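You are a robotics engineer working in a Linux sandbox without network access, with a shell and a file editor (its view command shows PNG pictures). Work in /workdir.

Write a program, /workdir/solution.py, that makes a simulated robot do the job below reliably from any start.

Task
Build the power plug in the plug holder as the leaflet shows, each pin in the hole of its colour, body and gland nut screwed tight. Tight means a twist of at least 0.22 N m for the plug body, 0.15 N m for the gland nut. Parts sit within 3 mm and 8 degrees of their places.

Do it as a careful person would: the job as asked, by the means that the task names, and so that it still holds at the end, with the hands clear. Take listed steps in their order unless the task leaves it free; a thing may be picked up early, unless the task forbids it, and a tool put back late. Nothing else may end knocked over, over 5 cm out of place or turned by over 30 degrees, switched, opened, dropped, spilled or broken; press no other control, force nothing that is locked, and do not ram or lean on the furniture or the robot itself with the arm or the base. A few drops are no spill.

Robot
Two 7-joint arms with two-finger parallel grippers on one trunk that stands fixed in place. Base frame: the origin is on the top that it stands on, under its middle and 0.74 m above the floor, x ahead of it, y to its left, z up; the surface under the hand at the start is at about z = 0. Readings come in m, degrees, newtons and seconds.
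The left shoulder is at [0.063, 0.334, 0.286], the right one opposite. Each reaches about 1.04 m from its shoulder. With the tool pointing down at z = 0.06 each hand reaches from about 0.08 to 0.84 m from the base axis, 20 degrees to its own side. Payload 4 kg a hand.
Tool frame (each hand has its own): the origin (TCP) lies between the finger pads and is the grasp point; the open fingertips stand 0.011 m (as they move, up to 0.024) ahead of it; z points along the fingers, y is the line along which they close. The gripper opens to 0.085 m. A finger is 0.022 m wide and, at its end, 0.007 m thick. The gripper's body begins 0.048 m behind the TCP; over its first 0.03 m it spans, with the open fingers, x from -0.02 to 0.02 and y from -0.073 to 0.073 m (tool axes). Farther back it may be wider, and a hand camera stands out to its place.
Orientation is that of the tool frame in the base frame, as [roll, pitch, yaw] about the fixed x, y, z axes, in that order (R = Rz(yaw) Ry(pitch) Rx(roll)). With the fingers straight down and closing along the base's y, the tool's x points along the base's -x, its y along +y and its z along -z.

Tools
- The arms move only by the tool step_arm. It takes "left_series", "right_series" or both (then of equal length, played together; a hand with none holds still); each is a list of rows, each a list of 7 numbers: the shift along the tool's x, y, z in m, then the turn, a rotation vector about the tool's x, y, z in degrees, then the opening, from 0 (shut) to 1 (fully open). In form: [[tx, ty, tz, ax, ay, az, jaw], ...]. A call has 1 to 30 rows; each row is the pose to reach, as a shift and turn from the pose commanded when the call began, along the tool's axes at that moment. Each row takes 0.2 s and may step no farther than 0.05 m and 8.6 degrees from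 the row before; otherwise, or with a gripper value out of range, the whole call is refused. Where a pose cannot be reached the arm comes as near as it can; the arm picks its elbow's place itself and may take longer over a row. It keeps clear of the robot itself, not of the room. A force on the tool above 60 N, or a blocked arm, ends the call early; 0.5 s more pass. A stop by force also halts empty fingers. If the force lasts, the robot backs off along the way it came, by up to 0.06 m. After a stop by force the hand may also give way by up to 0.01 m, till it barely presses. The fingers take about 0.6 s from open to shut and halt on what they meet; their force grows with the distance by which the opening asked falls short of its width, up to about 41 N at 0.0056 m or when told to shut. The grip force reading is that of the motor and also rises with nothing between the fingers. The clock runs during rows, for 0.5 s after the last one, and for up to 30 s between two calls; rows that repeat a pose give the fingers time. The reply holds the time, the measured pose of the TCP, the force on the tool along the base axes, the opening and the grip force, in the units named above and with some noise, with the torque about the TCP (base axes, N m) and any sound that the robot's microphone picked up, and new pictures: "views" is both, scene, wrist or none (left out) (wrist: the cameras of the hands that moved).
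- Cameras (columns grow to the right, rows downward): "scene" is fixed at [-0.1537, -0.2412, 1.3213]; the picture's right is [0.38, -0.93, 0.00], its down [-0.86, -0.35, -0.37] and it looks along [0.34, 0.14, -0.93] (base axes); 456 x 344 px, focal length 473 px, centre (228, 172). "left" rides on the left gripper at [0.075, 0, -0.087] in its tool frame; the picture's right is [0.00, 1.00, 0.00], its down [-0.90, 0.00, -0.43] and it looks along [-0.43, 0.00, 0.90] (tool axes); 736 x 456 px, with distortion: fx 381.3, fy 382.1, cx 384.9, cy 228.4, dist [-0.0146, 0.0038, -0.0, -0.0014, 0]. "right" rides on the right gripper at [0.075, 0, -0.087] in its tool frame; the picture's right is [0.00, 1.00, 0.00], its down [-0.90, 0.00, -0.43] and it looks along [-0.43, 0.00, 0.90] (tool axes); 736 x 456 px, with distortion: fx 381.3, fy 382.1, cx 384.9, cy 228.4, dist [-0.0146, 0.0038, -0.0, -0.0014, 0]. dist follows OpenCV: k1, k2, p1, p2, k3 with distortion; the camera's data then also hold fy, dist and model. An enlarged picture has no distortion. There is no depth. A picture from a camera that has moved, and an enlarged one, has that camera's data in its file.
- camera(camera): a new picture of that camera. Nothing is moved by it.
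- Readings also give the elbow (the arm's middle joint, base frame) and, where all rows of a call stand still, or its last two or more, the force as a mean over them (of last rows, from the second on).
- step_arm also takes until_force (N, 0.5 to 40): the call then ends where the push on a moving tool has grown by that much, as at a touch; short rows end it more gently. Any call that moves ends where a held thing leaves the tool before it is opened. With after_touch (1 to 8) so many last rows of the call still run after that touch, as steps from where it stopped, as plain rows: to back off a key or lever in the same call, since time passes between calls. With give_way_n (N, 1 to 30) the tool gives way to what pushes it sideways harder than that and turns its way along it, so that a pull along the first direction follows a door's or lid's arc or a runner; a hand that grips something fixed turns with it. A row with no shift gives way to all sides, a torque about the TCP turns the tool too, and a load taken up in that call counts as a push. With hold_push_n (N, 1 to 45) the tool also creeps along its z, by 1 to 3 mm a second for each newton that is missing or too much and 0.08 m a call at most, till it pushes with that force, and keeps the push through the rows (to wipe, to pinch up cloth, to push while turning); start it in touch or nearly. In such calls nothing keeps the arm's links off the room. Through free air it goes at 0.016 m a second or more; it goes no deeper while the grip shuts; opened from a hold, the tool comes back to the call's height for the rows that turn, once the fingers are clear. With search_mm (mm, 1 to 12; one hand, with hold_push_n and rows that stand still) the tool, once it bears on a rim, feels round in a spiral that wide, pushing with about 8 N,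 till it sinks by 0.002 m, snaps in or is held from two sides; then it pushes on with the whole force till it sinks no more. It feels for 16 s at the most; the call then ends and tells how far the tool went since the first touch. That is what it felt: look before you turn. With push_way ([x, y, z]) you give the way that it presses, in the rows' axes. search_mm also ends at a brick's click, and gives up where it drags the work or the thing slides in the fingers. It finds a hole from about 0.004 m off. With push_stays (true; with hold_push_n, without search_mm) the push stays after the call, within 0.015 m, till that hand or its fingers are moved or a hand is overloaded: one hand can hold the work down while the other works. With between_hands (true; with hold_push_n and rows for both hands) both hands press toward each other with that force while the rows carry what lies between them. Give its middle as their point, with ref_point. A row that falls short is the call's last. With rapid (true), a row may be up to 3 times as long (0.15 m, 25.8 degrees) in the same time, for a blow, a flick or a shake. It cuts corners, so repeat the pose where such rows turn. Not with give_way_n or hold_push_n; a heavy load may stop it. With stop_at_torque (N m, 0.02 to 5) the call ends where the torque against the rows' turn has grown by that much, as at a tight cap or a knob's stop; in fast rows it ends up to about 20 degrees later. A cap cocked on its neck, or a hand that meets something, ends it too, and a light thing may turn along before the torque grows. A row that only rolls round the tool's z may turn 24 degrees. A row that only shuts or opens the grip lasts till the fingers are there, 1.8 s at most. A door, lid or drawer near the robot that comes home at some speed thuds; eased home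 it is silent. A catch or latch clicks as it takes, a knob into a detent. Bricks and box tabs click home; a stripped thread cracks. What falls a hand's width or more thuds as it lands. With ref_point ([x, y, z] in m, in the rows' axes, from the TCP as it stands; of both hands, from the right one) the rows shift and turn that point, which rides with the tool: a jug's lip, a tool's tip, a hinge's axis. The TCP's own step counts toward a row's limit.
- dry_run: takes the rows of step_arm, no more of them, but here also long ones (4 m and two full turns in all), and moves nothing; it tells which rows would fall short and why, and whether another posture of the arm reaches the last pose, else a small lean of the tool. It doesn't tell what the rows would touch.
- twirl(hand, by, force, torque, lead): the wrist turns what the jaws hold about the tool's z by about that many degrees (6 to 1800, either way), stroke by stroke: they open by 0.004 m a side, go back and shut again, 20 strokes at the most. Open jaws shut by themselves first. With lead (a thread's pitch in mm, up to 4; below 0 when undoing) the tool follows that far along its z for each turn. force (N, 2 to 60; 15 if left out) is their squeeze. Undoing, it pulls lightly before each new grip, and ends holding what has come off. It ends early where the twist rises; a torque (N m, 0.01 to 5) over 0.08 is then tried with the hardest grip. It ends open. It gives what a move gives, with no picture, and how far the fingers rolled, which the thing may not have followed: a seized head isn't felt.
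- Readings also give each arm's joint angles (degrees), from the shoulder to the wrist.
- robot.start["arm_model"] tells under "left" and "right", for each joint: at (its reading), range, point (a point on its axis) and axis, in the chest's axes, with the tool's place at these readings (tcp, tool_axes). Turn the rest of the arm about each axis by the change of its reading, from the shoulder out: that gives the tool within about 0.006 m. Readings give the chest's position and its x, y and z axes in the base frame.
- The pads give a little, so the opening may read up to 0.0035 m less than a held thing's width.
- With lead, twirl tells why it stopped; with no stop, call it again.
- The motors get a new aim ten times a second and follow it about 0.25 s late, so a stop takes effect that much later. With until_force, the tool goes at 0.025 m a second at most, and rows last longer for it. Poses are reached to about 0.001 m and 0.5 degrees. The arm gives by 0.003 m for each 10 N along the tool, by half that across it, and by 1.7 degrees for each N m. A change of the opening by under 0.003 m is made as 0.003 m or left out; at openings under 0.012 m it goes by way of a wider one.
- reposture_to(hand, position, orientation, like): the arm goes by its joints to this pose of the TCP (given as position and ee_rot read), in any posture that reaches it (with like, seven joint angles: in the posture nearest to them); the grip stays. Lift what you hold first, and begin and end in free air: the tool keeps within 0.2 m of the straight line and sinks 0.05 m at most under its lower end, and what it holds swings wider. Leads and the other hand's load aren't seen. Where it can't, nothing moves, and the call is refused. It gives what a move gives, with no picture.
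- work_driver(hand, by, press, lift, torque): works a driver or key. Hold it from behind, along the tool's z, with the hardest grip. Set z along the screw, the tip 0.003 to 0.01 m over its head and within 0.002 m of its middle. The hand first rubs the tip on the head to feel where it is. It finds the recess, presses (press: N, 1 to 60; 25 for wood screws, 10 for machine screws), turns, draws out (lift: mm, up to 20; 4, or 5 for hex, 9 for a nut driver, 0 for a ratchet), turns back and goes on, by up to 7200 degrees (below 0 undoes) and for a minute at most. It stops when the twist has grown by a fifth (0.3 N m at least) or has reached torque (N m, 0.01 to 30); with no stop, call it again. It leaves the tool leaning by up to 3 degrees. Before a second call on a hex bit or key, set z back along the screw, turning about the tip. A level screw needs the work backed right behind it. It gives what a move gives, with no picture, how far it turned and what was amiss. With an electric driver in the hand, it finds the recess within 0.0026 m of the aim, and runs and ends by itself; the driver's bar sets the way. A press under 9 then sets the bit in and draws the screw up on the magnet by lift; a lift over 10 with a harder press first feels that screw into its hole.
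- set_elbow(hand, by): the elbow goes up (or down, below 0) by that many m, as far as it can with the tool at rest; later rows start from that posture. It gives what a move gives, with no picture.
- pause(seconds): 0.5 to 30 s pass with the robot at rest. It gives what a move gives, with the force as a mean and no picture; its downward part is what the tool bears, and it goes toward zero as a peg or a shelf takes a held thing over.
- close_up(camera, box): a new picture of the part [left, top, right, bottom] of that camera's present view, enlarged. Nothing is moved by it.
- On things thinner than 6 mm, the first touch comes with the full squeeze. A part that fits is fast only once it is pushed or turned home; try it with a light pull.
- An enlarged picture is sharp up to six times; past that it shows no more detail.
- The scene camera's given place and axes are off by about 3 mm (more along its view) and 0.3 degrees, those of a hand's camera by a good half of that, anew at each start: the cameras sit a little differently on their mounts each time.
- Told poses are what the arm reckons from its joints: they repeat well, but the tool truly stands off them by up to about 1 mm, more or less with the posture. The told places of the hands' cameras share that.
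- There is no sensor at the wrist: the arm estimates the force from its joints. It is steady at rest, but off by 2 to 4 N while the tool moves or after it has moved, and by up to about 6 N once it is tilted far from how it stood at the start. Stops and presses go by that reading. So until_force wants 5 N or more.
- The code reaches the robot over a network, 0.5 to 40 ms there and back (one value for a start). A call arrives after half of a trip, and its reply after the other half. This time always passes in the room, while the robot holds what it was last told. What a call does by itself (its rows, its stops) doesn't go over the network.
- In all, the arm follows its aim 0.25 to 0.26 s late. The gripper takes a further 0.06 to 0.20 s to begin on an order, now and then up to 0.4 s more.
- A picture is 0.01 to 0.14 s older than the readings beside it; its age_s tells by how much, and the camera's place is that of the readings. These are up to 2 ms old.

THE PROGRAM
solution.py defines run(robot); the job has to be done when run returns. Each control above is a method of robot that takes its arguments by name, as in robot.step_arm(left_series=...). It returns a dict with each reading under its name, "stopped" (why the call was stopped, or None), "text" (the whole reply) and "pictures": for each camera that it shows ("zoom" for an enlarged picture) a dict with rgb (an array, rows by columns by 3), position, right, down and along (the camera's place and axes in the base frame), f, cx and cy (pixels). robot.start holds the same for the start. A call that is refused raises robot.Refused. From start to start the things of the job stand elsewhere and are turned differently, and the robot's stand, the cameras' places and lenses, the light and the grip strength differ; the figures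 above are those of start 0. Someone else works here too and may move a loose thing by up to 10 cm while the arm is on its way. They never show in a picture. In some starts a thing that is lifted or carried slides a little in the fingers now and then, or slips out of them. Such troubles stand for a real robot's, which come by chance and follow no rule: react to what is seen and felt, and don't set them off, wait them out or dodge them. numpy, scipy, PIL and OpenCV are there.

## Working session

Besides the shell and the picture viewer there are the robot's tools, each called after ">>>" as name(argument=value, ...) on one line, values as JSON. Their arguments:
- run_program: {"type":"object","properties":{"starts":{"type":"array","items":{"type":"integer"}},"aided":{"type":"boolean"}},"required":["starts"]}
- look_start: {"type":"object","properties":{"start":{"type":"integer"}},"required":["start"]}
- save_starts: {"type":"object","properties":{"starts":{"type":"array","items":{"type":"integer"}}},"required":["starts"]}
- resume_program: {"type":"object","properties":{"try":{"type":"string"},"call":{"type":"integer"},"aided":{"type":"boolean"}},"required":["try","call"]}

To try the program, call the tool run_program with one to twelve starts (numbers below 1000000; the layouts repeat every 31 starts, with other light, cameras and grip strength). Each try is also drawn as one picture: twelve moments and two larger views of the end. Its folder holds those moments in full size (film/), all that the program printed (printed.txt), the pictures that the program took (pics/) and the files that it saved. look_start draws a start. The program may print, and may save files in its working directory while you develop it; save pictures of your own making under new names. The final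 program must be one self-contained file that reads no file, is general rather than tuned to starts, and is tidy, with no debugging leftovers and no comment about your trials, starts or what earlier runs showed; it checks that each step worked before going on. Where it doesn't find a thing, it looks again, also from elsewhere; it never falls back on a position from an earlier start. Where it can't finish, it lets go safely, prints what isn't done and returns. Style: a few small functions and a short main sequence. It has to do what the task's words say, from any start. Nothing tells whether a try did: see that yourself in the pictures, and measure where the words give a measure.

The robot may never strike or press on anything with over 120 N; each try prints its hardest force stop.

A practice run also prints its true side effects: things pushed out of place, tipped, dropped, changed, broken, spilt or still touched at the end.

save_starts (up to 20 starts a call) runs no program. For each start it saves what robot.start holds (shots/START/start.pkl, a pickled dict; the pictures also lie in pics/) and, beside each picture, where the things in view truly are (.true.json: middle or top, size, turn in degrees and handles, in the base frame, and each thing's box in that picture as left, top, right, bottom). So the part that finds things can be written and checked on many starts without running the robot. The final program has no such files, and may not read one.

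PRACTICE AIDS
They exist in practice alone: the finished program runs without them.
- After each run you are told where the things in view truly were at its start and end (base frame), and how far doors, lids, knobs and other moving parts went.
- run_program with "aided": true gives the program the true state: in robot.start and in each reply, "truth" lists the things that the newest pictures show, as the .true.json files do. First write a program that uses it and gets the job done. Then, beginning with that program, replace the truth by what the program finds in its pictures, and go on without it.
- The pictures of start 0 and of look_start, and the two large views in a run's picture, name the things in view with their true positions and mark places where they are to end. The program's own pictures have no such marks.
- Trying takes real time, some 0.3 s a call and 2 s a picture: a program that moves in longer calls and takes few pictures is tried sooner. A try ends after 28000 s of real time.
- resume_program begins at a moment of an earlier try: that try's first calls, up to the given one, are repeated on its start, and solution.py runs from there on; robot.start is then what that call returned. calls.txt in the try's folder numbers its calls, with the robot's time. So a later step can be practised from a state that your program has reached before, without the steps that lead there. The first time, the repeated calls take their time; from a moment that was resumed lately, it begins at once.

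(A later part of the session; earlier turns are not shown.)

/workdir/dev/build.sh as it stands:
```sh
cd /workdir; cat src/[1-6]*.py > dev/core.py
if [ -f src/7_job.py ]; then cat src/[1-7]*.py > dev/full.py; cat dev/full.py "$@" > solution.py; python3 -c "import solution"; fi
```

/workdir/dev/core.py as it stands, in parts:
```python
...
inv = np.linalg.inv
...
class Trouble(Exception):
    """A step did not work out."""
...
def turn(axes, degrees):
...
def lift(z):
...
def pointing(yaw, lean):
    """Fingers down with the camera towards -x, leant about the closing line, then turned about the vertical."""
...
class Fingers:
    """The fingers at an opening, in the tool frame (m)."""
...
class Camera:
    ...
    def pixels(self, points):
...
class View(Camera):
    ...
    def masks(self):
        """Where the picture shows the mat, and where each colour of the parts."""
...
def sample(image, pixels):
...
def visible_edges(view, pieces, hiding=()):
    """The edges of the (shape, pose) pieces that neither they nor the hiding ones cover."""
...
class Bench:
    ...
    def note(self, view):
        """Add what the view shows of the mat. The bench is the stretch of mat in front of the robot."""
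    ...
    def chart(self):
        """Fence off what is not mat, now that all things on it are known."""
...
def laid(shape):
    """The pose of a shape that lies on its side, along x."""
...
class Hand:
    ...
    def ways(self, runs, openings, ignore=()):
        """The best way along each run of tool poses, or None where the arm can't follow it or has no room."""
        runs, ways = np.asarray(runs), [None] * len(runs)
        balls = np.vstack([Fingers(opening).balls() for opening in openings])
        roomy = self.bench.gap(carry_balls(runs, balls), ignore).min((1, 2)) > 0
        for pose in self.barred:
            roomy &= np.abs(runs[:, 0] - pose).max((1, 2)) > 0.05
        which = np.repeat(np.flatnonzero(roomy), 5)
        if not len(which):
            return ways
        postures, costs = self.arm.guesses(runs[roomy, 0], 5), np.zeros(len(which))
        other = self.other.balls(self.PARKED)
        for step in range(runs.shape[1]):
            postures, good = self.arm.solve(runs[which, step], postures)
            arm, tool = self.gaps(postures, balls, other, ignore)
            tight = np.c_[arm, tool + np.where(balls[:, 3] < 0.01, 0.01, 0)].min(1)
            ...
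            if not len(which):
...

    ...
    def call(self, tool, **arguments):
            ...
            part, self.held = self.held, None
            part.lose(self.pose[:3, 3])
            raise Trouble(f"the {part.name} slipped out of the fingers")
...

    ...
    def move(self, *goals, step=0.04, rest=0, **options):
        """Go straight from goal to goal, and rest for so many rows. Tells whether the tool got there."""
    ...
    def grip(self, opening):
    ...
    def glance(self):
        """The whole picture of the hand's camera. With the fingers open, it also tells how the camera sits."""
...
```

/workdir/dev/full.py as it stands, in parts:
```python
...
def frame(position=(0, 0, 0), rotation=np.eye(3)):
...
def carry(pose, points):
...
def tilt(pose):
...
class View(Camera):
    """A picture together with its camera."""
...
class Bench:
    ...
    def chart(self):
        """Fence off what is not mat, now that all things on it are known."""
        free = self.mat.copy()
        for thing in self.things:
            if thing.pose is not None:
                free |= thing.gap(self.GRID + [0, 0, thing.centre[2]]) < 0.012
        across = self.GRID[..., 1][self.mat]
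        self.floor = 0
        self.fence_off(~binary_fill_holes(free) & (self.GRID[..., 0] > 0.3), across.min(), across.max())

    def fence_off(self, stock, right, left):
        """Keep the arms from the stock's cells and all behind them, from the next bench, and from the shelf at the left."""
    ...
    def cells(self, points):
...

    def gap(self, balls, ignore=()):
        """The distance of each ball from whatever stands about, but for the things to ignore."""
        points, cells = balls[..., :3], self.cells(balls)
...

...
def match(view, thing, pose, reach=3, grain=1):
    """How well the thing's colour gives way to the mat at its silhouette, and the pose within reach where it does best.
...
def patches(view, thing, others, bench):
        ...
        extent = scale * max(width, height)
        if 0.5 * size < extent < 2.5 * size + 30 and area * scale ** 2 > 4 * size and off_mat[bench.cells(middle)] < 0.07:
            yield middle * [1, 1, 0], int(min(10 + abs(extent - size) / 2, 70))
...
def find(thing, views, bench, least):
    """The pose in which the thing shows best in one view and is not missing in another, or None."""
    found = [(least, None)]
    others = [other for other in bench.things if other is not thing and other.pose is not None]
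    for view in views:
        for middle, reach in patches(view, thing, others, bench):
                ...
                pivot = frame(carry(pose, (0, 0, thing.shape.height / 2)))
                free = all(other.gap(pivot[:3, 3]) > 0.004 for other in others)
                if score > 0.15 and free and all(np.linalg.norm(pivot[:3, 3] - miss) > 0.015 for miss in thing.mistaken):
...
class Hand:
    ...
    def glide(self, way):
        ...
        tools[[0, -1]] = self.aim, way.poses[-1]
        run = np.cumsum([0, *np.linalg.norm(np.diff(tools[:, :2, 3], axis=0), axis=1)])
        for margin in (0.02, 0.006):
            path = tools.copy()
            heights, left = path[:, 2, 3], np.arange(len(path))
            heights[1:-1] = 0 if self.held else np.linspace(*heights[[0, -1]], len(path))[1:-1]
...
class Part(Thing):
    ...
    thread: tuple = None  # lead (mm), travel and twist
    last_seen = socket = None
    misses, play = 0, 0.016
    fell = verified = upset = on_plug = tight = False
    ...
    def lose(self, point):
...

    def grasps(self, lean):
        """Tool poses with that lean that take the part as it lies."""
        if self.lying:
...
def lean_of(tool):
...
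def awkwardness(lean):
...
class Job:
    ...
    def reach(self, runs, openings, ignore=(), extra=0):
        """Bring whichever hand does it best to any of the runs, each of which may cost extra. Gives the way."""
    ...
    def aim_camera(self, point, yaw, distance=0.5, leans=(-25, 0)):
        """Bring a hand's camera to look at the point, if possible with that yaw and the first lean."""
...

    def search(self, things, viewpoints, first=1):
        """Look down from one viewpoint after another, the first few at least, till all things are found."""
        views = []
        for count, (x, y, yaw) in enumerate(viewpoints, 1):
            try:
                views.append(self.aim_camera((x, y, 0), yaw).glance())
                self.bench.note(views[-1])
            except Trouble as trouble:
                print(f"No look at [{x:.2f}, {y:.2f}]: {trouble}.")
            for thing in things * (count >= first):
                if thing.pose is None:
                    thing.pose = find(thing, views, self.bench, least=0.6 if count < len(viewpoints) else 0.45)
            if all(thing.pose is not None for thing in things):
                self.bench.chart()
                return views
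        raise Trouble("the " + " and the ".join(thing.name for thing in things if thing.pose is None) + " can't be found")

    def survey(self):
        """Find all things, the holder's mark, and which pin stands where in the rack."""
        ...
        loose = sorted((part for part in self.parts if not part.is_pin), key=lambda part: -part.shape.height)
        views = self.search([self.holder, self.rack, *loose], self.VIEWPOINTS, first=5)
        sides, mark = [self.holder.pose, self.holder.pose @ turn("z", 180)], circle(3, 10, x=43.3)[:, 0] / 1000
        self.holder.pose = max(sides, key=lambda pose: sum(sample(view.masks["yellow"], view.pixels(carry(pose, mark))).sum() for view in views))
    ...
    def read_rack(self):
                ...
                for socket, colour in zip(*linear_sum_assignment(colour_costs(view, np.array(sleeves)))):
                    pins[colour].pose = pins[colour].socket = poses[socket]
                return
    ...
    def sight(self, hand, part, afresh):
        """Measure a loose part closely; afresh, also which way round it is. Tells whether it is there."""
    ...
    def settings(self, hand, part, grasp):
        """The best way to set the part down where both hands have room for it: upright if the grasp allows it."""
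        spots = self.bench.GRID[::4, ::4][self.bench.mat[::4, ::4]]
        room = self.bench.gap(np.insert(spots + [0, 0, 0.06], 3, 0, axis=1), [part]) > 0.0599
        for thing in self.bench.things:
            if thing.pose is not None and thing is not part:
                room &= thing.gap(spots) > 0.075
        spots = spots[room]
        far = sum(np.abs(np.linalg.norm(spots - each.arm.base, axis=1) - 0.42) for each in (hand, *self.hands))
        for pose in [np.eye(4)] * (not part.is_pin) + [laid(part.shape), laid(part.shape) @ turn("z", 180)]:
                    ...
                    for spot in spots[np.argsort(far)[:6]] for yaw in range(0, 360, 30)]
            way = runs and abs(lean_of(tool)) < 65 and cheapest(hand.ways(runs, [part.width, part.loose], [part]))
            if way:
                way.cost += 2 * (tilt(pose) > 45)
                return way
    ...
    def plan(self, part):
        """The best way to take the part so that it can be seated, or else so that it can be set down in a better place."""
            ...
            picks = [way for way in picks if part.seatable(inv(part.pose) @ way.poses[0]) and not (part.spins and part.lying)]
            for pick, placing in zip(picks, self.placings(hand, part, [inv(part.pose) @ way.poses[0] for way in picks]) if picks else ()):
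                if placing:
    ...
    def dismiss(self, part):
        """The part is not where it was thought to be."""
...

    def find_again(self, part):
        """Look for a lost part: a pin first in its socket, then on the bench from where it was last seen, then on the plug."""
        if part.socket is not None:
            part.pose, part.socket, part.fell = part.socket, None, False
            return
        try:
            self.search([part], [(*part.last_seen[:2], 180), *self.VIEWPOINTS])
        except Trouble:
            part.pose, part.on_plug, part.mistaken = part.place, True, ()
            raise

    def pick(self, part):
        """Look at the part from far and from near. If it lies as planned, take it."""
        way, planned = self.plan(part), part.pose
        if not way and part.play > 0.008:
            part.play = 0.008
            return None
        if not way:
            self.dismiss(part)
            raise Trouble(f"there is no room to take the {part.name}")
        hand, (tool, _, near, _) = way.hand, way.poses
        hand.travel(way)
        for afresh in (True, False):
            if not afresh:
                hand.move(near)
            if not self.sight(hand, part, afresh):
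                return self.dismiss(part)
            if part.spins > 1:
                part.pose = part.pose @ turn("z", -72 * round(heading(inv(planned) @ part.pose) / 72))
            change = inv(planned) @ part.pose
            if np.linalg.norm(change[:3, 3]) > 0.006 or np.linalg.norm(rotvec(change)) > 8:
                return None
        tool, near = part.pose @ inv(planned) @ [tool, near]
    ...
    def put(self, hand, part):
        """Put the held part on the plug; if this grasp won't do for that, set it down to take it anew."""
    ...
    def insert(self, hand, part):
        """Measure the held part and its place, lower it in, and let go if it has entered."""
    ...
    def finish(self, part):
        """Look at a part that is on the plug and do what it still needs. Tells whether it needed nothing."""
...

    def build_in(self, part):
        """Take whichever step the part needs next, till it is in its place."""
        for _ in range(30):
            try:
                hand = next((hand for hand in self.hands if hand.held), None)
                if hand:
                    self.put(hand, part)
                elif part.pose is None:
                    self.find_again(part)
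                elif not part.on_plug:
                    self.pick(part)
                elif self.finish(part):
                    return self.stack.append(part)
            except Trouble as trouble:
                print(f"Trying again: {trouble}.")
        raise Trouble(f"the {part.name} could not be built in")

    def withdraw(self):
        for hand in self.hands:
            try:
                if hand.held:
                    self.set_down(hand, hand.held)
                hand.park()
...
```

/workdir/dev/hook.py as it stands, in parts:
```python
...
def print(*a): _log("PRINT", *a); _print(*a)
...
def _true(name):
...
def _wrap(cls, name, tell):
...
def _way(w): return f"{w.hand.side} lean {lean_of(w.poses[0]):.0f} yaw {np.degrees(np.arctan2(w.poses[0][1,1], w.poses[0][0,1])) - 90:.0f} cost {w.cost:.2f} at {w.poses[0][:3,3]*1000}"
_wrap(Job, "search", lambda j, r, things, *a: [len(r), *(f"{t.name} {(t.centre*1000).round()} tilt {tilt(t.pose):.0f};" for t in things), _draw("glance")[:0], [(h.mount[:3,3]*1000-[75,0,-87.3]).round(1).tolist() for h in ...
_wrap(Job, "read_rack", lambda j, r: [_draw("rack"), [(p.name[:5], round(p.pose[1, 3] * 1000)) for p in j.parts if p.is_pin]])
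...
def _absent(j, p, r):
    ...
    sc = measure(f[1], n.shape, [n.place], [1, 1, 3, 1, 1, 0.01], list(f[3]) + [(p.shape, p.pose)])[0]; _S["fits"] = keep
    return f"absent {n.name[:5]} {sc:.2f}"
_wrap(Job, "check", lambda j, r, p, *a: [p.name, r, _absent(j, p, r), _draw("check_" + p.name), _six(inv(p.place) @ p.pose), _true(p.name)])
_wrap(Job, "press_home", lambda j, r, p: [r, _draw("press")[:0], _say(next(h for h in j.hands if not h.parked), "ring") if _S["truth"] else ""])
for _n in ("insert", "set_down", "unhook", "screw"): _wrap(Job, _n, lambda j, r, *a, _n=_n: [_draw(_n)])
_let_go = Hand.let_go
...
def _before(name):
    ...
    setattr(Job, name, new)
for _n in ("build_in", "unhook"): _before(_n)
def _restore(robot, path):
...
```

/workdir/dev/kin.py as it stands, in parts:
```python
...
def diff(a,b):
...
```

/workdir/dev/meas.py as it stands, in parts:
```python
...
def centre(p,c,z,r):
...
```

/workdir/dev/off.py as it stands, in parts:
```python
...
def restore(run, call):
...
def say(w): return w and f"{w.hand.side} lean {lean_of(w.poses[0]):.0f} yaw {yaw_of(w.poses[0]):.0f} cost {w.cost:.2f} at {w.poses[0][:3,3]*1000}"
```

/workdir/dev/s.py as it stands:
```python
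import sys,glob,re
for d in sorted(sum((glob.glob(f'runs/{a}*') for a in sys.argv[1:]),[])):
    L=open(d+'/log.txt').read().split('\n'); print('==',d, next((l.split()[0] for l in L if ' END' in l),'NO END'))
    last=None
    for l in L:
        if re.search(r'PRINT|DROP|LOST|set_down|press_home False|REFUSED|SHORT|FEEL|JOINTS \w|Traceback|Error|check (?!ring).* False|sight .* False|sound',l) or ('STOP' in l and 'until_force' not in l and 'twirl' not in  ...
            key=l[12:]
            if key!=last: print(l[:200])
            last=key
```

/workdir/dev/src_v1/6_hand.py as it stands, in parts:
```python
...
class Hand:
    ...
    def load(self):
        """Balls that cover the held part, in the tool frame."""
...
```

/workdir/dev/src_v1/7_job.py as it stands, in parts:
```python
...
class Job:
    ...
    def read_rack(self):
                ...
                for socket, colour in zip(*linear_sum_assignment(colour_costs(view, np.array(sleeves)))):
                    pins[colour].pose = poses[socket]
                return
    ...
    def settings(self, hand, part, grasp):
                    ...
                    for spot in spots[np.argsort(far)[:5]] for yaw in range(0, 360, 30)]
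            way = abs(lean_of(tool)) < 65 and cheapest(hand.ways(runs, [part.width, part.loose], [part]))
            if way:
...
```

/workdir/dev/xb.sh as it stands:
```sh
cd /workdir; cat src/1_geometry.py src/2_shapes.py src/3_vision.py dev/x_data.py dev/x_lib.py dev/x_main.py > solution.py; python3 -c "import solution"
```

View /workdir/dev/a.png

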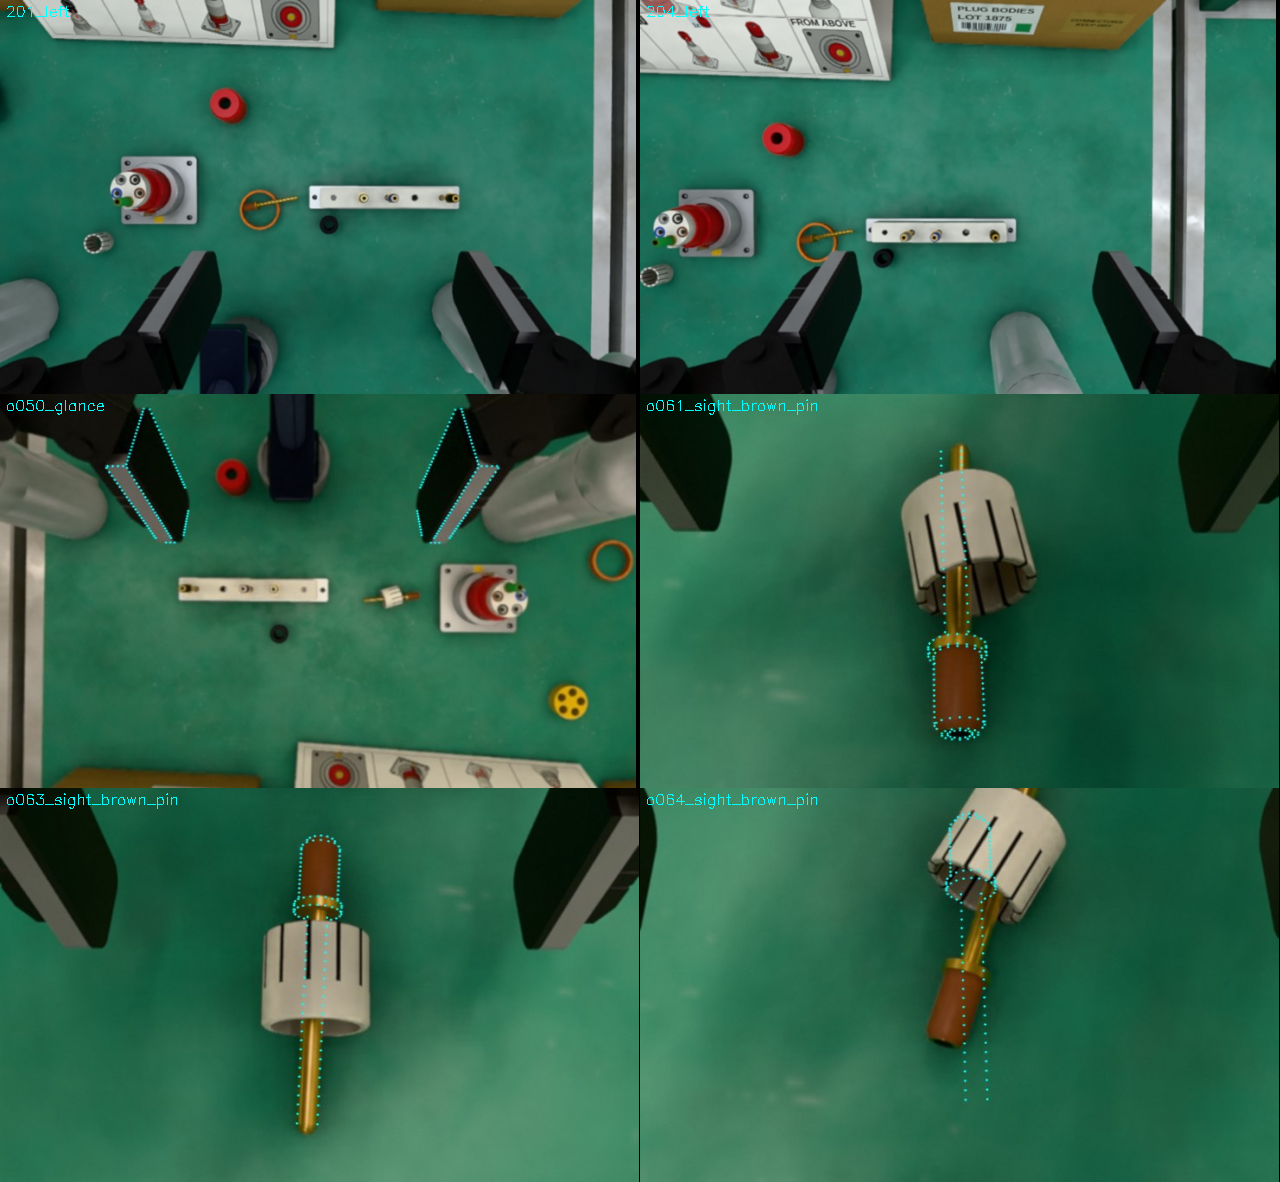

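```bash
cd /workdir; grep -h " check .* True" runs/049*/log.txt | cut -c14-120; awk '$1>=136 && $1<=400' runs/049_start6/log.txt | grep -v travel | cut -c1-200 | head -20; awk '$1>=3044 && $1<=3095' runs/049_start22/log.txt | grep -v travel | cut -c1-200;  awk '$1>=2450 && $1<=2570' runs/049_start22/log.txt | grep -v travel | cut -c1-220
```

```text
heck shell True absent carri 0.22 o16 [0.53, 0.55, 0.52] [ 0.2  0.2 -7.6  0.1 -0.2  0.3] [ 0.4  0.2  0.3  0
heck carrier True absent green 0.11 o24 [0.82, 0.84, 0.21] [-0.2 -0.2 -7.6 -0.3  0.6 -0.3] [-0.4 -0.1  0.3 
heck green pin True absent brown 0.21 o35 [0.66, 0.61, 0.44] [-0.1  0.3  0.6  0.3 -0.3  0. ] [ 0.2  0.5  0.
check black pin True absent grey  0.21 o208 [0.75, 0.74, 0.3] [-1.3 -1.3  0.5  0.   0.2  0. ] [-1.4 -1.2  0
check grey pin True absent blue  0.15 o223 [0.71, 0.62, 0.39] [ 0.1 -0.2  1.3  0.4  0.2 -0. ] [ 0.   0.1  1
check blue pin True absent retai 0.40 o230 [0.83, 0.85, 0.28] [-0.   0.4 -6.8  0.2  0.  -0. ] [-0.1  0.4  0
check retainer True absent ring 0.47 o237 [0.81, 0.82, 0.26] [-0.9 -0.7 -7.5  0.3 -0.3  1.3] [-0.8 -0.6  0.
check ring True absent body 0.24 o252 [0.64, 0.48, 0.33, 0.34, 0.51, 0.41, 0.4, 0.55, 0.61] [-0.4 -0.3  1.4
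check body True  o260 [0.7, 0.68, 0.33] [-0.8 -0.8  0.8  0.3 -0.4  0. ] [-0.5 -0.6  0.8  0.3 -0.4  0. ] tru
check body True absent cage 0.23 o263 [0.72, 0.7, 0.34] [-0.2 -0.2  0.4  0.3 -0.1  0. ] [-0.2  0.   0.4  0.
check cage True absent gromm 0.55 o270 [0.36, 0.35, 0.21] [ 0.  -0.2 -0.7  0.7 -0.1  0. ] [ 0.  -0.  -0.7  
heck shell True absent carri 0.28 o27 [0.55, 0.54, 0.18] [ 0.4 -0.1  0.6 -0.1 -0.2  1.5] [ 0.5 -0.2  0.6 -0
heck carrier True absent green 0.14 o39 [0.87, 0.86, 0.23] [-0.2 -0.3 -0.   0.1  0.4  0.6] [-0.3 -0.2 -0.  
heck green pin True absent brown 0.20 o46 [0.76, 0.74, 0.21] [-0.   0.  -0.5  0.2  0.2 -0. ] [-0.2  0.2 -0.
check black pin True absent grey  0.17 o206 [0.78, 0.75, 0.28] [-0.5 -0.3 -0.1 -0.4  0.4  0. ] [-0.7 -0.6 -
check grey pin True absent blue  0.14 o215 [0.68, 0.67, 0.22] [-0.3  0.2  0.1  0.4  0.  -0. ] [-0.3  0.5  0
check blue pin True absent retai 0.19 o226 [0.82, 0.8, 0.27] [ 0.1 -0.4 -1.   0.3  0.3 -0. ] [-0.1 -0.2 -1.
check retainer True absent ring 0.51 o243 [0.75, 0.73, 0.66] [ 0.8  0.4 -0.4  0.  -0.5  1.1] [ 0.8  0.4 -0.
check ring True absent body 0.22 o253 [0.52, 0.5, 0.45, 0.38, 0.4, 0.4, 0.45, 0.55, 0.35] [-0.5 -0.7 -6.2 -
check body True  o261 [0.61, 0.58, 0.36] [ 0.6 -0.7 -1.   0.4  0.   0. ] [ 0.6 -0.4 -1.   0.4  0.   0. ] tr
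check body True absent cage 0.24 o264 [0.64, 0.61, 0.34] [-0.4 -0.  -0.4  0.3 -0.2 -0. ] [-0.3  0.2 -0.4  0
 136.7 #67  sight_held shell o12 [0.73, 0.73, 0.73, 0.73, 0.72] [-0.3 -0.  -0.1 -0.2 -0.  -0.1] right lean 15 yaw -240 cost 1.23 at [135.58 225.81  63.49] 0.0588 [0.3s]
 136.7 #68  sight_stack o13 [0.59] [-3.1 -1.  -0.5  0.  -0.3  0.1] [0.1s]
 136.7 #68  DROP shell [130. 239. 107.]
 141.4 #71  insert TROUBLE the shell slipped out of the fingers o14 [0.59] [-0. -0. -0.  0. -0.  0.]
 141.4 #71  PRINT Trying again: the shell slipped out of the fingers.
 308.1 #143 search TROUBLE the shell can't be found o15 [0.83] [-0.9 -0.2 -0.9 -0.  -0.   0. ] | o16 [0.8] [-0.8 -0.2 -0.9 -0.  -0.   0. ] | o17 [0.91] [-0.8 -0.2 -0.9 -0.  -0.   0. ] | o18 [0.88] [-0
 308.1 #143 PRINT Trying again: the shell can't be found.
 313.9 #146 sight_stack o26 [0.61] [ 0.8  0.4 -0.7 -0.   0.  -0. ] [0.1s]
 313.9 #147 check TROUBLE the shell doesn't show on the plug o27 [0.18, 0.19, 0.16] [-2.5  1.1 -4.6 -1.1  1.4  5.5]
 313.9 #147 PRINT Trying again: the shell doesn't show on the plug.
3044.0 #1461 DROP grommet [218.  27. 130.]
3050.4 #1464 PRINT Trying again: the grommet slipped out of the fingers.
3093.4 #1490 search 7 grommet [65. -4. 14.] tilt 90;  [[-0.2, -1.6, 2.5], [-0.8, 0.4, 1.9]] [2.6s]
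3093.4 #1490 plan grommet None [0.0s]
3093.4 #1490 plan grommet None [0.0s]
3093.4 #1490 PRINT Trying again: there is no room to take the grommet.
2453.9 #1134 DROP black pin [ 250. -206.  200.]
2459.5 #1137 PRINT Trying again: the black pin slipped out of the fingers.
2459.5 #1137 plan black pin left lean 0 yaw -180 cost 0.06 at [ 230.35 -286.38   96.35] [0.4s]
2463.4 #1141 sight black pin False o194 [0.14] [ 9.2 -9.6 -0.2 -0.  -0.  -0. ] [ 230.4 -286.4   47.6] yaw -0.0 tilt 0 true [ 295. -148.    5.] yaw -115 tilt 86 [0.1s]
2466.8 #1144 search 1 black pin [ 296. -151.    7.] tilt 90;  [[-0.2, -1.6, 2.5], [-0.8, 0.4, 1.9]] [0.4s]
2466.8 #1144 plan black pin left lean -45 yaw 66 cost 1.30 at [ 315.   -108.72   25.89] [1.4s]
2473.4 #1147 sight black pin True o196 [0.81, 0.28] [ 0.2  0.5  1.8 -1.2 -0.4 -0. ] [ 296.1 -149.4    6.5] yaw 66.9 tilt 90 true [ 295. -148.    5.] yaw -115 tilt 86 [0.1s]
2476.2 #1150 sight black pin True o197 [0.74] [ 0.2  0.3  0.2  0.   0.5 -0. ] [ 295.8 -149.1    6.3] yaw 66.9 tilt 90 true [ 295. -148.    5.] yaw -115 tilt 86 [0.1s]
2494.8 #1160 sight_held black pin o198 [0.61, 0.55, 0.55, 0.56, 0.68] [-1.4  0.6 -1.9  0.1  1.5 -0.1] left lean 45 yaw -120 cost 0.23 at [262.25 131.82 130.38] 0.0107 [0.1s]
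2494.8 #1161 sight_stack o199 [0.74] [ 0.4  0.3 -0.   0.2  0.1  0.4] [0.3s]
2499.6 #1163    step_arm STOP stopped in row 11 (left hand): until_force [-2.  -1.1  2.2] z 0.1731 []
2516.7 #1164    FEEL [-2.3  0.3 -2.4] ["left joints allow a turn about the tool's z of: [360.0, -150.0]", 'the left tool went since the first touch: [-0.0024, 0.0002, -0.0023]']
2517.7 #1165 insert TROUBLE the black pin didn't go in o200 [0.85] [-0.3 -0.1  0.1  0.  -0.   0.3]
2517.7 #1165 PRINT Trying again: the black pin didn't go in.
2519.9 #1168 sight_held black pin o201 [0.69, 0.65, 0.65, 0.74, 0.59] [-3.3  0.4 -4.5 -0.1  1.   0. ] left lean 39 yaw -120 cost 0.02 at [260.52 130.81 131.21] 0.0104 [0.1s]
2519.9 #1169 sight_stack o202 [0.59] [-0.3  0.5 -0.5  0.4  0.2  0.5] [0.3s]
2523.9 #1171    step_arm STOP stopped in row 11 (left hand): until_force [-3.1  1.5  2.5] z 0.1701 []
2541.0 #1172    FEEL [-1.6  1.8 -2.2] ["left joints allow a turn about the tool's z of: [350.0, -160.0]", 'the left tool went since the first touch: [-0.0012, 0.0016, -0.002]']
2542.0 #1173 insert TROUBLE the black pin didn't go in o203 [0.8] [-0.1 -0.3  0.1 -0.  -0.   1. ]
2542.0 #1173 PRINT Trying again: the black pin didn't go in.
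2544.2 #1176 sight_held black pin o204 [0.55, 0.71, 0.69, 0.77, 0.56] [-3.4 -0.4 -2.9  0.   3.4  0. ] left lean 42 yaw -119 cost 0.01 at [260.49 131.99 130.45] 0.0107 [0.1s]
2544.2 #1177 sight_stack o205 [0.57] [ 0.   0.3 -0.2  0.1 -0.5  0.6] [0.3s]
2549.8 #1179    let_go black pin part at [ 0.2 -0.4 25.6  0.   0.1 58.8] [-3.2 -0.3  2. ]
2552.2 #1181 insert o206 [0.84] [-0.2 -0.3  0.1 -0.  -0.   1.1] [0.5s]
2556.5 #1184 sight_stack o207 [0.56] [-0.  -0.6  0.7  0.   0.2 -1. ] [0.3s]
2556.5 #1185 check black pin True absent grey  0.21 o208 [0.75, 0.74, 0.3] [-1.3 -1.3  0.5  0.   0.2  0. ] [-1.4 -1.2  0.5  0.   0.2  0. ] true [254. 118.  63.] yaw 43 tilt 0 [0.6s]
2556.5 #1185 STATE build_in grey pin
2556.5 #1185 plan grey pin left lean 0 yaw 90 cost 0.15 at [ 230.42 -172.38   96.23] [0.4s]
2560.6 #1188 sight grey pin True o209 [0.78] [-0.2 -0.3  0.1 -0.1  0.1  0. ] [ 230.3 -172.7   47.6] yaw -0.0 tilt 0 true [ 230. -172.   48.] yaw -180 tilt 0 [0.1s]
2562.7 #1191 sight grey pin True o210 [0.79] [-0.   0.4  0.3 -0.1  0.  -0. ] [ 230.3 -172.3   47.9] yaw -0.0 tilt 0 true [ 230. -172.   48.] yaw -180 tilt 0 [0.1s]
2568.8 #1195 DROP grey pin [253.  -7. 120.]
```

```bash
cd /workdir; cat runs/049_start22/pics/201_left.json | head -c 700; echo; ls runs/049_start22/st runs/049_start6/st runs/049_start24/st runs/049_start21/st | tr '\n' ' '; ls runs/049_start6/pics/*t.png | awk -F/ '{split($4,a,"_"); n=a[1]+0; if (n<=165) print $4}' | tr '\n' ' '; ls runs/049_start24/pics/*t.png | awk -F/ '{split($4,a,"_"); n=a[1]+0; if (n>200 && n<=330) print $4}' | tr '\n' ' '; grep STATE runs/049_start2[24]/log.txt
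```

```text
{"position": [0.235, -0.1353, 0.4999], "right": [0.0041, -1.0, 0.0017], "down": [-1.0, -0.0041, 0.0091], "along": [-0.0091, -0.0017, -1.0], "f": 381.3, "cx": 384.9, "cy": 228.4, "fy": 382.1, "dist": [-0.0146, 0.0038, -0.0, -0.0014, 0], "model": "radial", "age_s": 0.126}
runs/049_start21/st: 42.pkl  runs/049_start22/st: 101.pkl 1116.pkl 1185.pkl 1249.pkl 1271.pkl 1299.pkl 1348.pkl 1369.pkl 1422.pkl 1444.pkl 151.pkl 43.pkl 76.pkl  runs/049_start24/st: 1143.pkl 1218.pkl 123.pkl 1254.pkl 1299.pkl 1381.pkl 1409.pkl 1429.pkl 1497.pkl 186.pkl 208.pkl 36.pkl  runs/049_start6/st: 42.pkl 000_left.png 000_right.png 003_left.png 007_right.png 019_right.png 024_right.png 029_right.png 034_right.png 050_left.png 094_right.png 098_right.png 103_right.png 107_right.png 112_right.png 125_left.png 129_left.png 132_left.png 147_right.png 161_left.png 265_right.png 269_right.png 273_right.png 277_right.png 282_right.png 294_left.png 297_left.png 300_left.png 314_right.png 327_left.png runs/049_start22/log.txt:  91.8 #43  STATE build_in shell
runs/049_start22/log.txt: 144.1 #76  STATE build_in carrier
runs/049_start22/log.txt: 174.1 #101 STATE build_in green pin
runs/049_start22/log.txt: 250.9 #151 STATE build_in brown pin
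runs/049_start22/log.txt:2421.7 #1116 STATE build_in black pin
runs/049_start22/log.txt:2556.5 #1185 STATE build_in grey pin
runs/049_start22/log.txt:2648.5 #1249 STATE build_in blue pin
runs/049_start22/log.txt:2678.7 #1271 STATE build_in retainer
runs/049_start22/log.txt:2724.5 #1299 STATE build_in ring
runs/049_start22/log.txt:2784.1 #1348 STATE unhook ring
runs/049_start22/log.txt:2821.9 #1369 STATE build_in body
runs/049_start22/log.txt:2988.1 #1422 STATE build_in cage
runs/049_start22/log.txt:3015.0 #1444 STATE build_in grommet
runs/049_start24/log.txt:  73.2 #36  STATE build_in shell
runs/049_start24/log.txt: 240.2 #123 STATE build_in carrier
runs/049_start24/log.txt: 345.1 #186 STATE build_in green pin
runs/049_start24/log.txt: 374.5 #208 STATE build_in brown pin
runs/049_start24/log.txt:2456.7 #1143 STATE build_in black pin
runs/049_start24/log.txt:2581.9 #1218 STATE build_in grey pin
runs/049_start24/log.txt:2630.2 #1254 STATE build_in blue pin
runs/049_start24/log.txt:2702.5 #1299 STATE build_in retainer
runs/049_start24/log.txt:2856.4 #1381 STATE build_in ring
runs/049_start24/log.txt:2903.5 #1409 STATE unhook ring
runs/049_start24/log.txt:2933.1 #1429 STATE build_in body
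runs/049_start24/log.txt:3123.4 #1497 STATE build_in cage
```

```bash
cd /workdir; cp -r src dev/src_v2; python3 - <<'EOF'
import re
def sub(path, old, new):
    s = open(path).read(); assert s.count(old) == 1, (path, old, s.count(old)); open(path, 'w').write(s.replace(old, new))
sub('src/4_room.py', '''        free = self.mat.copy()
        for thing in self.things:
            if thing.pose is not None:
                free |= thing.gap(self.GRID + [0, 0, thing.centre[2]]) < 0.012
        across = self.GRID[..., 1][self.mat]
        self.floor = 0
        self.fence_off(~binary_fill_holes(free) & (self.GRID[..., 0] > 0.3), across.min(), across.max())
''', '''        across, self.floor = self.GRID[..., 1][self.mat], 0
        self.fence_off(~binary_fill_holes(self.mat | self.covered()) & (self.GRID[..., 0] > 0.3), across.min(), across.max())
''')
sub('src/4_room.py', '''    def gap(self, balls, ignore=()):
''', '''    def others(self, *ignore):
        return [thing for thing in self.things if thing.pose is not None and thing not in ignore]

    def covered(self, *ignore):
        return np.any([thing.gap(self.GRID + [0, 0, thing.centre[2]]) < 0.012 for thing in self.others(*ignore)], 0)

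    def room(self, points, part):
        """How far the mat is free for the part round each point."""
        return self.CELL * distance_transform_edt(self.mat & ~self.covered(part))[self.cells(points)]

    def detour(self, line, part):
        """The shifts that bend a line so that the part is carried round other things rather than over them."""
        share, pulls = np.linspace(0, 1, len(line))[:, None], np.array(list(itertools.product(np.arange(-3, 4) / 10, repeat=4)))[:, None]
        shifts = 3 * share * (1 - share) * (pulls[..., :2] * (1 - share) + pulls[..., 2:] * share)
        tolls = 1 + 20 * np.exp(-self.room(line + shifts, part) / 0.03)
        return shifts[np.sum(tolls * np.linalg.norm(np.gradient(line + shifts, axis=1), axis=2), 1).argmin()]

    def gap(self, balls, ignore=()):
''')
sub('src/4_room.py', '''        for thing in self.things:
            if thing.pose is not None and thing not in ignore:
                near = np.minimum(near, thing.gap(points[low]))
''', '''        for thing in self.others(*ignore):
            near = np.minimum(near, thing.gap(points[low]))
''')
sub('src/6_hand.py', '''        run = np.cumsum([0, *np.linalg.norm(np.diff(tools[:, :2, 3], axis=0), axis=1)])
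        for margin in (0.02, 0.006):
            path = tools.copy()
''', '''        detour = self.bench.detour(tools[:, :2, 3], self.held) if self.held else 0
        for bend, margin in itertools.product((1, 0.5, 0) if self.held else [0], (0.02, 0.006)):
            path = tools.copy()
            path[:, :2, 3] += bend * detour
            run = np.cumsum([0, *np.linalg.norm(np.diff(path[:, :2, 3], axis=0), axis=1)])
''')
sub('src/5_finding.py', '''    others = [other for other in bench.things if other is not thing and other.pose is not None]
''', '''    others = bench.others(thing)
''')
sub('src/5_finding.py', "if 0.5 * size < extent", "if 0.3 * size < extent")
sub('src/5_finding.py', "free = all(other.gap(pivot[:3, 3]) > 0.004 for other in others)", "free = isinstance(thing.shape, Pin) or all(other.gap(pivot[:3, 3]) > 0.004 for other in others)")
sub('src/7_job.py', '''        spots = self.bench.GRID[::4, ::4][self.bench.mat[::4, ::4]]
        room = self.bench.gap(np.insert(spots + [0, 0, 0.06], 3, 0, axis=1), [part]) > 0.0599
        for thing in self.bench.things:
            if thing.pose is not None and thing is not part:
                room &= thing.gap(spots) > 0.075
        spots = spots[room]
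''', '''        spots = self.bench.GRID[::4, ::4][self.bench.room(self.bench.GRID[::4, ::4], part) > 0.06]
''')
sub('src/7_job.py', "way.cost += 2 * (tilt(pose) > 45)", "way.cost += 6 * (tilt(pose) > 45)")
EOF
sh dev/build.sh dev/hook.py
cat >> dev/off.py <<'EOF'
import json, glob, os
def pics(run, a, b):
    out = []
    for f in sorted(glob.glob(f'/workdir/runs/{run}/pics/*t.png'), key=lambda f: int(os.path.basename(f).split('_')[0])):
        if a <= int(os.path.basename(f).split('_')[0]) <= b:
            j = json.load(open(f[:-3] + 'json')); j['rgb'] = cv2.imread(f)[:, :, ::-1]
            out.append(View(j, frame(j['position'], Rotation.from_matrix(np.array([j['right'], j['down'], j['along']]).T).as_matrix())))
    return out
EOF
cat > dev/t8.py <<'EOF'
from off import *
import full
_b = full.best
for run, st, name, a, b in (("049_start22", 151, "brown pin", 200, 290), ("049_start24", 208, "brown pin", 260, 330), ("049_start6", 42, "shell", 90, 165)):
    job, by = restore(run, st); p = by[name]; p.pose = None; V = pics(run, a, b); print(run, len(V))
    for n in (1, 2, 3, len(V)):
        for least in (0.6, 0.45, 0.3, 0.2):
            pose = find(p, V[:n], job.bench, least)
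            if pose is not None:
                print(n, least, carry(pose, (0, 0, p.shape.height / 2)) * 1000, tilt(pose).round(), np.array([match(v, p, pose)[0] for v in V[:n]])); break
EOF
cd dev; python3 t8.py
```

```text
049_start22 14
1 0.6 [222.57 -45.27   6.7 ] 90.0 [0.66]
2 0.6 [222.57 -45.27   6.7 ] 90.0 [0.66 0.68]
3 0.6 [222.57 -45.27   6.7 ] 90.0 [0.66 0.68 0.58]
14 0.6 [222.57 -45.27   6.7 ] 90.0 [0.66 0.68 0.58 0.65 0.26 0.   0.69 0.   0.09 0.72 0.62 0.   0.66 0.58]
049_start24 10
1 0.45 [192.52 146.03   6.7 ] 90.0 [0.54]
2 0.45 [192.52 146.03   6.7 ] 90.0 [0.54 0.51]
3 0.45 [192.52 146.03   6.7 ] 90.0 [0.54 0.51 0.33]
10 0.6 [190.55 144.78   6.7 ] 90.0 [0.53 0.51 0.33 0.56 0.57 0.54 0.38 0.22 0.   0.62]
049_start6 10
1 0.3 [ 85.85 256.63  32.  ] 0.0 [0.3]
2 0.2 [ 85.85 256.63  32.  ] 0.0 [ 0.3  -0.05]
3 0.2 [ 85.85 256.63  32.  ] 0.0 [ 0.3  -0.05 -0.09]
10 0.3 [ 86.33 254.89  29.5 ] 90.0 [ 0.22 -0.   -0.07  0.42  0.01  0.05  0.    0.04  0.    0.02]
```

```bash
cd /workdir; cat > dev/ed.py <<'EOF'
def sub(path, old, new):
    path = '/workdir/' + path
    s = open(path).read(); assert s.count(old) == 1, (path, old, s.count(old)); open(path, 'w').write(s.replace(old, new))
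def between(path, start, end, new):
    path = '/workdir/' + path
    s = open(path).read(); assert s.count(start) == 1, (path, start, s.count(start)); a = s.index(start); b = s.index(end, a + len(start)); open(path, 'w').write(s[:a] + new + s[b:])
J, H, F, R, V, S, G = (f'src/{n}.py' for n in ('7_job', '6_hand', '5_finding', '4_room', '3_vision', '2_shapes', '1_geometry'))
EOF
cd dev; python3 - <<'EOF'
from ed import *
sub(J, "    last_seen = socket = None\n", "    last_seen = None\n")
sub(J, '''    def grasps(self, lean):
''', '''    def slip(self, point):
        """The part left the fingers at the point. It may have dropped into its place, or a pin back into the rack."""
        there, back = (np.linalg.norm((pose[:3, 3] - point)[:2]) < 0.04 for pose in (self.place, self.pose))
        if there:
            self.pose, self.on_plug = self.place, True
        elif not (back and self.is_pin):
            self.lose(point)

    def grasps(self, lean):
''')
sub(H, "part.lose(self.pose[:3, 3])", "part.slip(self.pose[:3, 3])")
sub(J, "pins[colour].pose = pins[colour].socket = poses[socket]", "pins[colour].pose = poses[socket]")
between(J, "    def search(self", "    def survey", '''    def search(self, things, viewpoints, first=1):
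        """Look down from one viewpoint after another, the first few at least, till all things are found. Gives the views."""
        views = []
        for count, (x, y, yaw) in enumerate(viewpoints, 1):
            try:
                views.append(self.aim_camera((x, y, 0), yaw).glance())
                self.bench.note(views[-1])
            except Trouble as trouble:
                print(f"No look at [{x:.2f}, {y:.2f}]: {trouble}.")
            for thing in things * (count >= first):
                if thing.pose is None:
                    thing.pose = find(thing, views, self.bench, least=0.6 - 0.03 * (count - first))
            if all(thing.pose is not None for thing in things):
                break
        return views

''')
sub(J, '''        views = self.search([self.holder, self.rack, *loose], self.VIEWPOINTS, first=5)
''', '''        things = [self.holder, self.rack, *loose]
        views = self.search(things, self.VIEWPOINTS, first=5)
        for thing in things:
            if thing.pose is None:
                raise Trouble(f"the {thing.name} can't be found")
        self.bench.chart()
''')
between(J, "    def find_again(self", "    def pick(self", '''    def find_again(self, part):
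        """Look for a lost part, first where it was last seen. If it shows only vaguely, push that into the open."""
        views = self.search([part], [(*part.last_seen[:2], 180), (*part.last_seen[:2], 0), *self.VIEWPOINTS])
        if part.pose is None:
            part.mistaken = ()
            part.pose = find(part, views, self.bench, least=0.15)
            if part.pose is None:
                raise Trouble(f"the {part.name} can't be found")
            self.shove(part)

    def shove(self, part):
        """Push a part along the mat to where there is room to take it, with the fingers shut."""
        middle, hull, runs, lengths = part.centre * [1, 1, 0], carry(part.pose, part.shape.hull), [], []
        for bearing in range(0, 360, 15):
            lane, steps = frame(middle) @ turn("z", bearing), np.arange(0.05, 0.25, 0.01)
            length = steps[self.bench.room(carry(lane, steps[:, None] * [1, 0, 0]), part) > 0.04].min(initial=1)
            back = carry(inv(lane), hull)[:, 0].min() - 0.025
            for side, yaw, lean in itertools.product((0, -0.007, 0.007), range(0, 360, 90), (0, -20, 20, -50, 50)) if length < 1 else ():
                tool = lift(0.002 + 0.012 * abs(np.sin(np.radians(lean)))) @ pointing(yaw, lean) @ lift(-Fingers(0).tip)
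                low = [lane @ frame((ahead, side, 0)) @ tool for ahead in np.linspace(length - 0.03, back, 7)]
                runs.append([*low, lift(0.04) @ low[-1], lift(0.1) @ low[-1]])
                lengths.append(10 * length + 50 * abs(side) + awkwardness(lean))
        self.dismiss(part)
        way = self.reach(runs, [0], extra=lengths)
        hand, (end, *_, start, _, _) = way.hand, way.poses
        hand.grip(0)
        if hand.move(start, until_force=10, step=0.005) and hand.move(end, until_force=10, step=0.005):
            part.last_seen = end[:3, 3]
        hand.move(hand.aim @ lift(-0.08), step=0.02)
        part.mistaken = ()

''')
sub(J, '''        if not way:
            self.dismiss(part)
            raise Trouble(f"there is no room to take the {part.name}")
''', '''        if not way:
            return self.shove(part)
''')
between(J, "    def build_in(self", "    def withdraw", '''    def build_in(self, part):
        """Take whichever step the part needs next, till it is in its place."""
        troubles = []
        for _ in range(40):
            try:
                hand = next((hand for hand in self.hands if hand.held), None)
                if hand:
                    self.put(hand, part)
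                elif part.pose is None:
                    self.find_again(part)
                elif not part.on_plug:
                    self.pick(part)
                elif self.finish(part):
                    return self.stack.append(part)
            except Trouble as trouble:
                if troubles.count(str(trouble)) > 3:
                    raise
                troubles.append(str(trouble))
                print(f"Trying again: {trouble}.")
        raise Trouble(f"the {part.name} could not be built in")

''')
sub(H, '''        runs, ways = np.asarray(runs), [None] * len(runs)
''', '''        runs, ways = np.asarray(runs), [None] * len(runs)
        if not ways:
            return ways
''')
sub(J, "way = runs and abs(lean_of(tool)) < 65", "way = abs(lean_of(tool)) < 65")
sub(J, " for way in picks]) if picks else ()):", " for way in picks])):")
EOF
cd ..; sh dev/build.sh dev/hook.py; grep -n "chart" src/*.py
```

```text
src/4_room.py:68:    def chart(self):
src/7_job.py:184:        self.bench.chart()
```

```bash
cd /workdir/dev; python3 - <<'EOF'
from ed import *
sub(J, '''                break
        return views
''', '''                break
        self.bench.chart()
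        return views
''')
sub(J, '''can't be found")
        self.bench.chart()
''', '''can't be found")
''')
sub(R, "across.min(), across.max())", "across.min(initial=0), across.max(initial=0))")
sub(J, '''step=0.02)
        part.mistaken = ()
''', '''step=0.02)
''')
sub(J, '''            if part.pose is None:
                raise Trouble(f"the {part.name} can't be found")
            self.shove(part)
''', '''            if part.pose is not None:
                self.shove(part)
            raise Trouble(f"the {part.name} can't be found")
''')
sub(J, '''        if not way:
            return self.shove(part)
''', '''        if not way:
            there = self.sight(self.aim_camera(part.centre, 180, 0.25), part, True)
            return self.shove(part) if there else self.dismiss(part)
''')
sub('dev/hook.py', '''*(f"{t.name} {(t.centre*1000).round()} tilt {tilt(t.pose):.0f};" for t in things)''', '''*(f"{t.name} {(t.centre*1000).round()} tilt {tilt(t.pose):.0f};" if t.pose is not None else t.name + " NONE" for t in things), _true(things[0].name)''')
sub('dev/hook.py', '''for _n in ("insert", "set_down",''', '''_wrap(Job, "shove", lambda j, r, p: [p.name, "to", (p.last_seen * 1000).round(), _way(next(h for h in j.hands if not h.parked).way)])
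for _n in ("insert", "set_down",''')
sub('dev/hook.py', '''    return f"absent {n.name[:5]} {sc:.2f}"''', '''    def tint(q, pose, hid):
        px = f[1].pixels(visible_edges(f[1], [(q.shape, pose)], hid)[:, 0]); m = cv2.dilate(f[1].masks[q.colour], np.ones((9, 9)))
        return sample(m, px).mean() if len(px) else -1
    return f"tint {tint(p, p.pose, f[3]):.2f} absent {n.name[:5]} {sc:.2f} tint {tint(n, n.place, list(f[3]) + [(p.shape, p.pose)]):.2f}"''')
sub('dev/hook.py', 'for _n in ("build_in", "unhook"): _before(_n)', 'for _n in ("build_in", "unhook", "find_again", "shove"): _before(_n)')
sub('dev/s.py', 'PRINT|DROP|LOST|', 'PRINT|DROP|LOST| shove |')
EOF
cd ..; sh dev/build.sh dev/hook.py; cat > dev/t8.py <<'EOF'
from off import *
import time
def trial(run, st, name, pose):
    job, by = restore(run, st); p = by[name]; p.pose = pose @ laid(p.shape); p.verified = True
    def stop(way): raise Trouble(say(way) + f" from {way.poses[-3][:3,3]*1000}")
    for h in job.hands: h.travel = stop
    t = time.time(); print(run, name, 'plan', say(job.plan(p)), end=' | ')
    try: job.shove(p)
    except Trouble as e: print(e, round(time.time() - t, 1))
trial("049_start21", 42, "shell", frame((0.271, 0.002, 0)) @ turn("z", 61))
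trial("049_start22", 1444, "grommet", frame((0.065, -0.004, 0)) @ turn("z", -100))
trial("049_start22", 151, "brown pin", frame((0.2225, -0.045, 0)) @ turn("z", 95))
trial("049_start22", 151, "brown pin", frame((0.254, -0.2, 0)) @ turn("z", 90))
trial("049_start22", 151, "brown pin", frame((0.206, -0.24, 0)) @ turn("z", 90))
trial("049_start22", 151, "brown pin", frame((0.297, 0.125, 0)) @ turn("z", 90))
trial("049_start6", 42, "shell", frame((0.086, 0.255, 0)) @ turn("z", 90))
EOF
cd dev; python3 t8.py
```

```text
049_start21 shell plan left lean -45 yaw 61 cost 1.09 at [277.56  13.83  42.75] | left lean -20 yaw -0 cost 1.97 at [279.17  22.    28.56] from [279.17 -65.26  28.56] 5.3
049_start22 grommet plan None | right lean -50 yaw -15 cost 3.35 at [ 77.51 -28.06  26.56] from [92.64 28.39 26.56] 2.4
049_start22 brown pin plan right lean -15 yaw 95 cost 1.30 at [225.11 -74.88  27.22] | left lean -20 yaw -60 cost 3.10 at [186.79 -83.14  28.56] from [271.23 -34.39  28.56] 3.2
049_start22 brown pin plan None | left lean -20 yaw -0 cost 3.75 at [ 269.17 -330.     28.56] from [ 269.17 -133.5    28.56] 2.4
049_start22 brown pin plan None | neither hand has room there 2.1
049_start22 brown pin plan None | left lean -20 yaw -0 cost 2.87 at [305.17 185.    28.56] from [305.17  58.5   28.56] 2.4
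049_start6 shell plan None | neither hand has room there 2.4
```

```bash
cd /workdir/dev; python3 - <<'EOF'
from ed import *
between(J, "        middle, hull, runs, lengths =", "        hand, (end, *_, start, _, _)", '''        lanes = [(frame(part.centre * [1, 1, 0]) @ turn("z", bearing), length) for bearing in range(0, 360, 15) for length in (0.06, 0.11, 0.17)]
        rooms = self.bench.room(np.array([carry(lane, (length, 0, 0)) for lane, length in lanes]), part)
        tools = [(frame((0, side, 0.002 + abs(lean) / 5000)) @ pointing(yaw, lean) @ lift(-Fingers(0).tip), 50 * abs(side) + awkwardness(lean))
                 for side in (0, -0.007, 0.007) for yaw in range(0, 360, 90) for lean in (0, -20, 20, -50, 50)]
        runs, costs = [], []
        for (lane, length), room in zip(lanes, rooms):
            back = carry(inv(lane) @ part.pose, part.shape.hull)[:, 0].min() - 0.025
            track = lane @ [*(frame((x, 0, 0)) for x in np.linspace(length - 0.03, back, 6)), frame((back, 0, 0.04)), frame((back, 0, 0.1))]
            for tool, cost in tools if room > 0.015 else ():
                runs.append(track @ tool)
                costs.append(cost + 10 * length - 60 * min(room, 0.05))
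        self.dismiss(part)
        way = self.reach(runs, [0], extra=costs)
''')
EOF
cd ..; sh dev/build.sh dev/hook.py; cd dev; python3 t8.py
```

```text
049_start21 shell plan left lean -45 yaw 61 cost 1.09 at [277.56  13.83  42.75] | left lean -20 yaw -0 cost -0.92 at [279.17  32.    28.46] from [279.17 -65.26  28.46] 7.2
049_start22 grommet plan None | right lean -50 yaw -0 cost 0.48 at [90.31 26.   27.36] from [ 90.31 -43.65  27.36] 5.2
049_start22 brown pin plan right lean -15 yaw 95 cost 1.30 at [225.11 -74.88  27.22] | left lean -20 yaw -60 cost 1.08 at [ 108.84 -128.14   28.46] from [271.23 -34.39  28.46] 4.1
049_start22 brown pin plan None | right lean -20 yaw -0 cost 1.25 at [ 269.17 -340.     28.46] from [ 269.17 -133.5    28.46] 3.2
049_start22 brown pin plan None | neither hand has room there 3.2
049_start22 brown pin plan None | left lean -20 yaw -0 cost 0.08 at [305.17 205.    28.46] from [305.17  58.5   28.46] 3.0
049_start6 shell plan None | neither hand has room there 2.7
```

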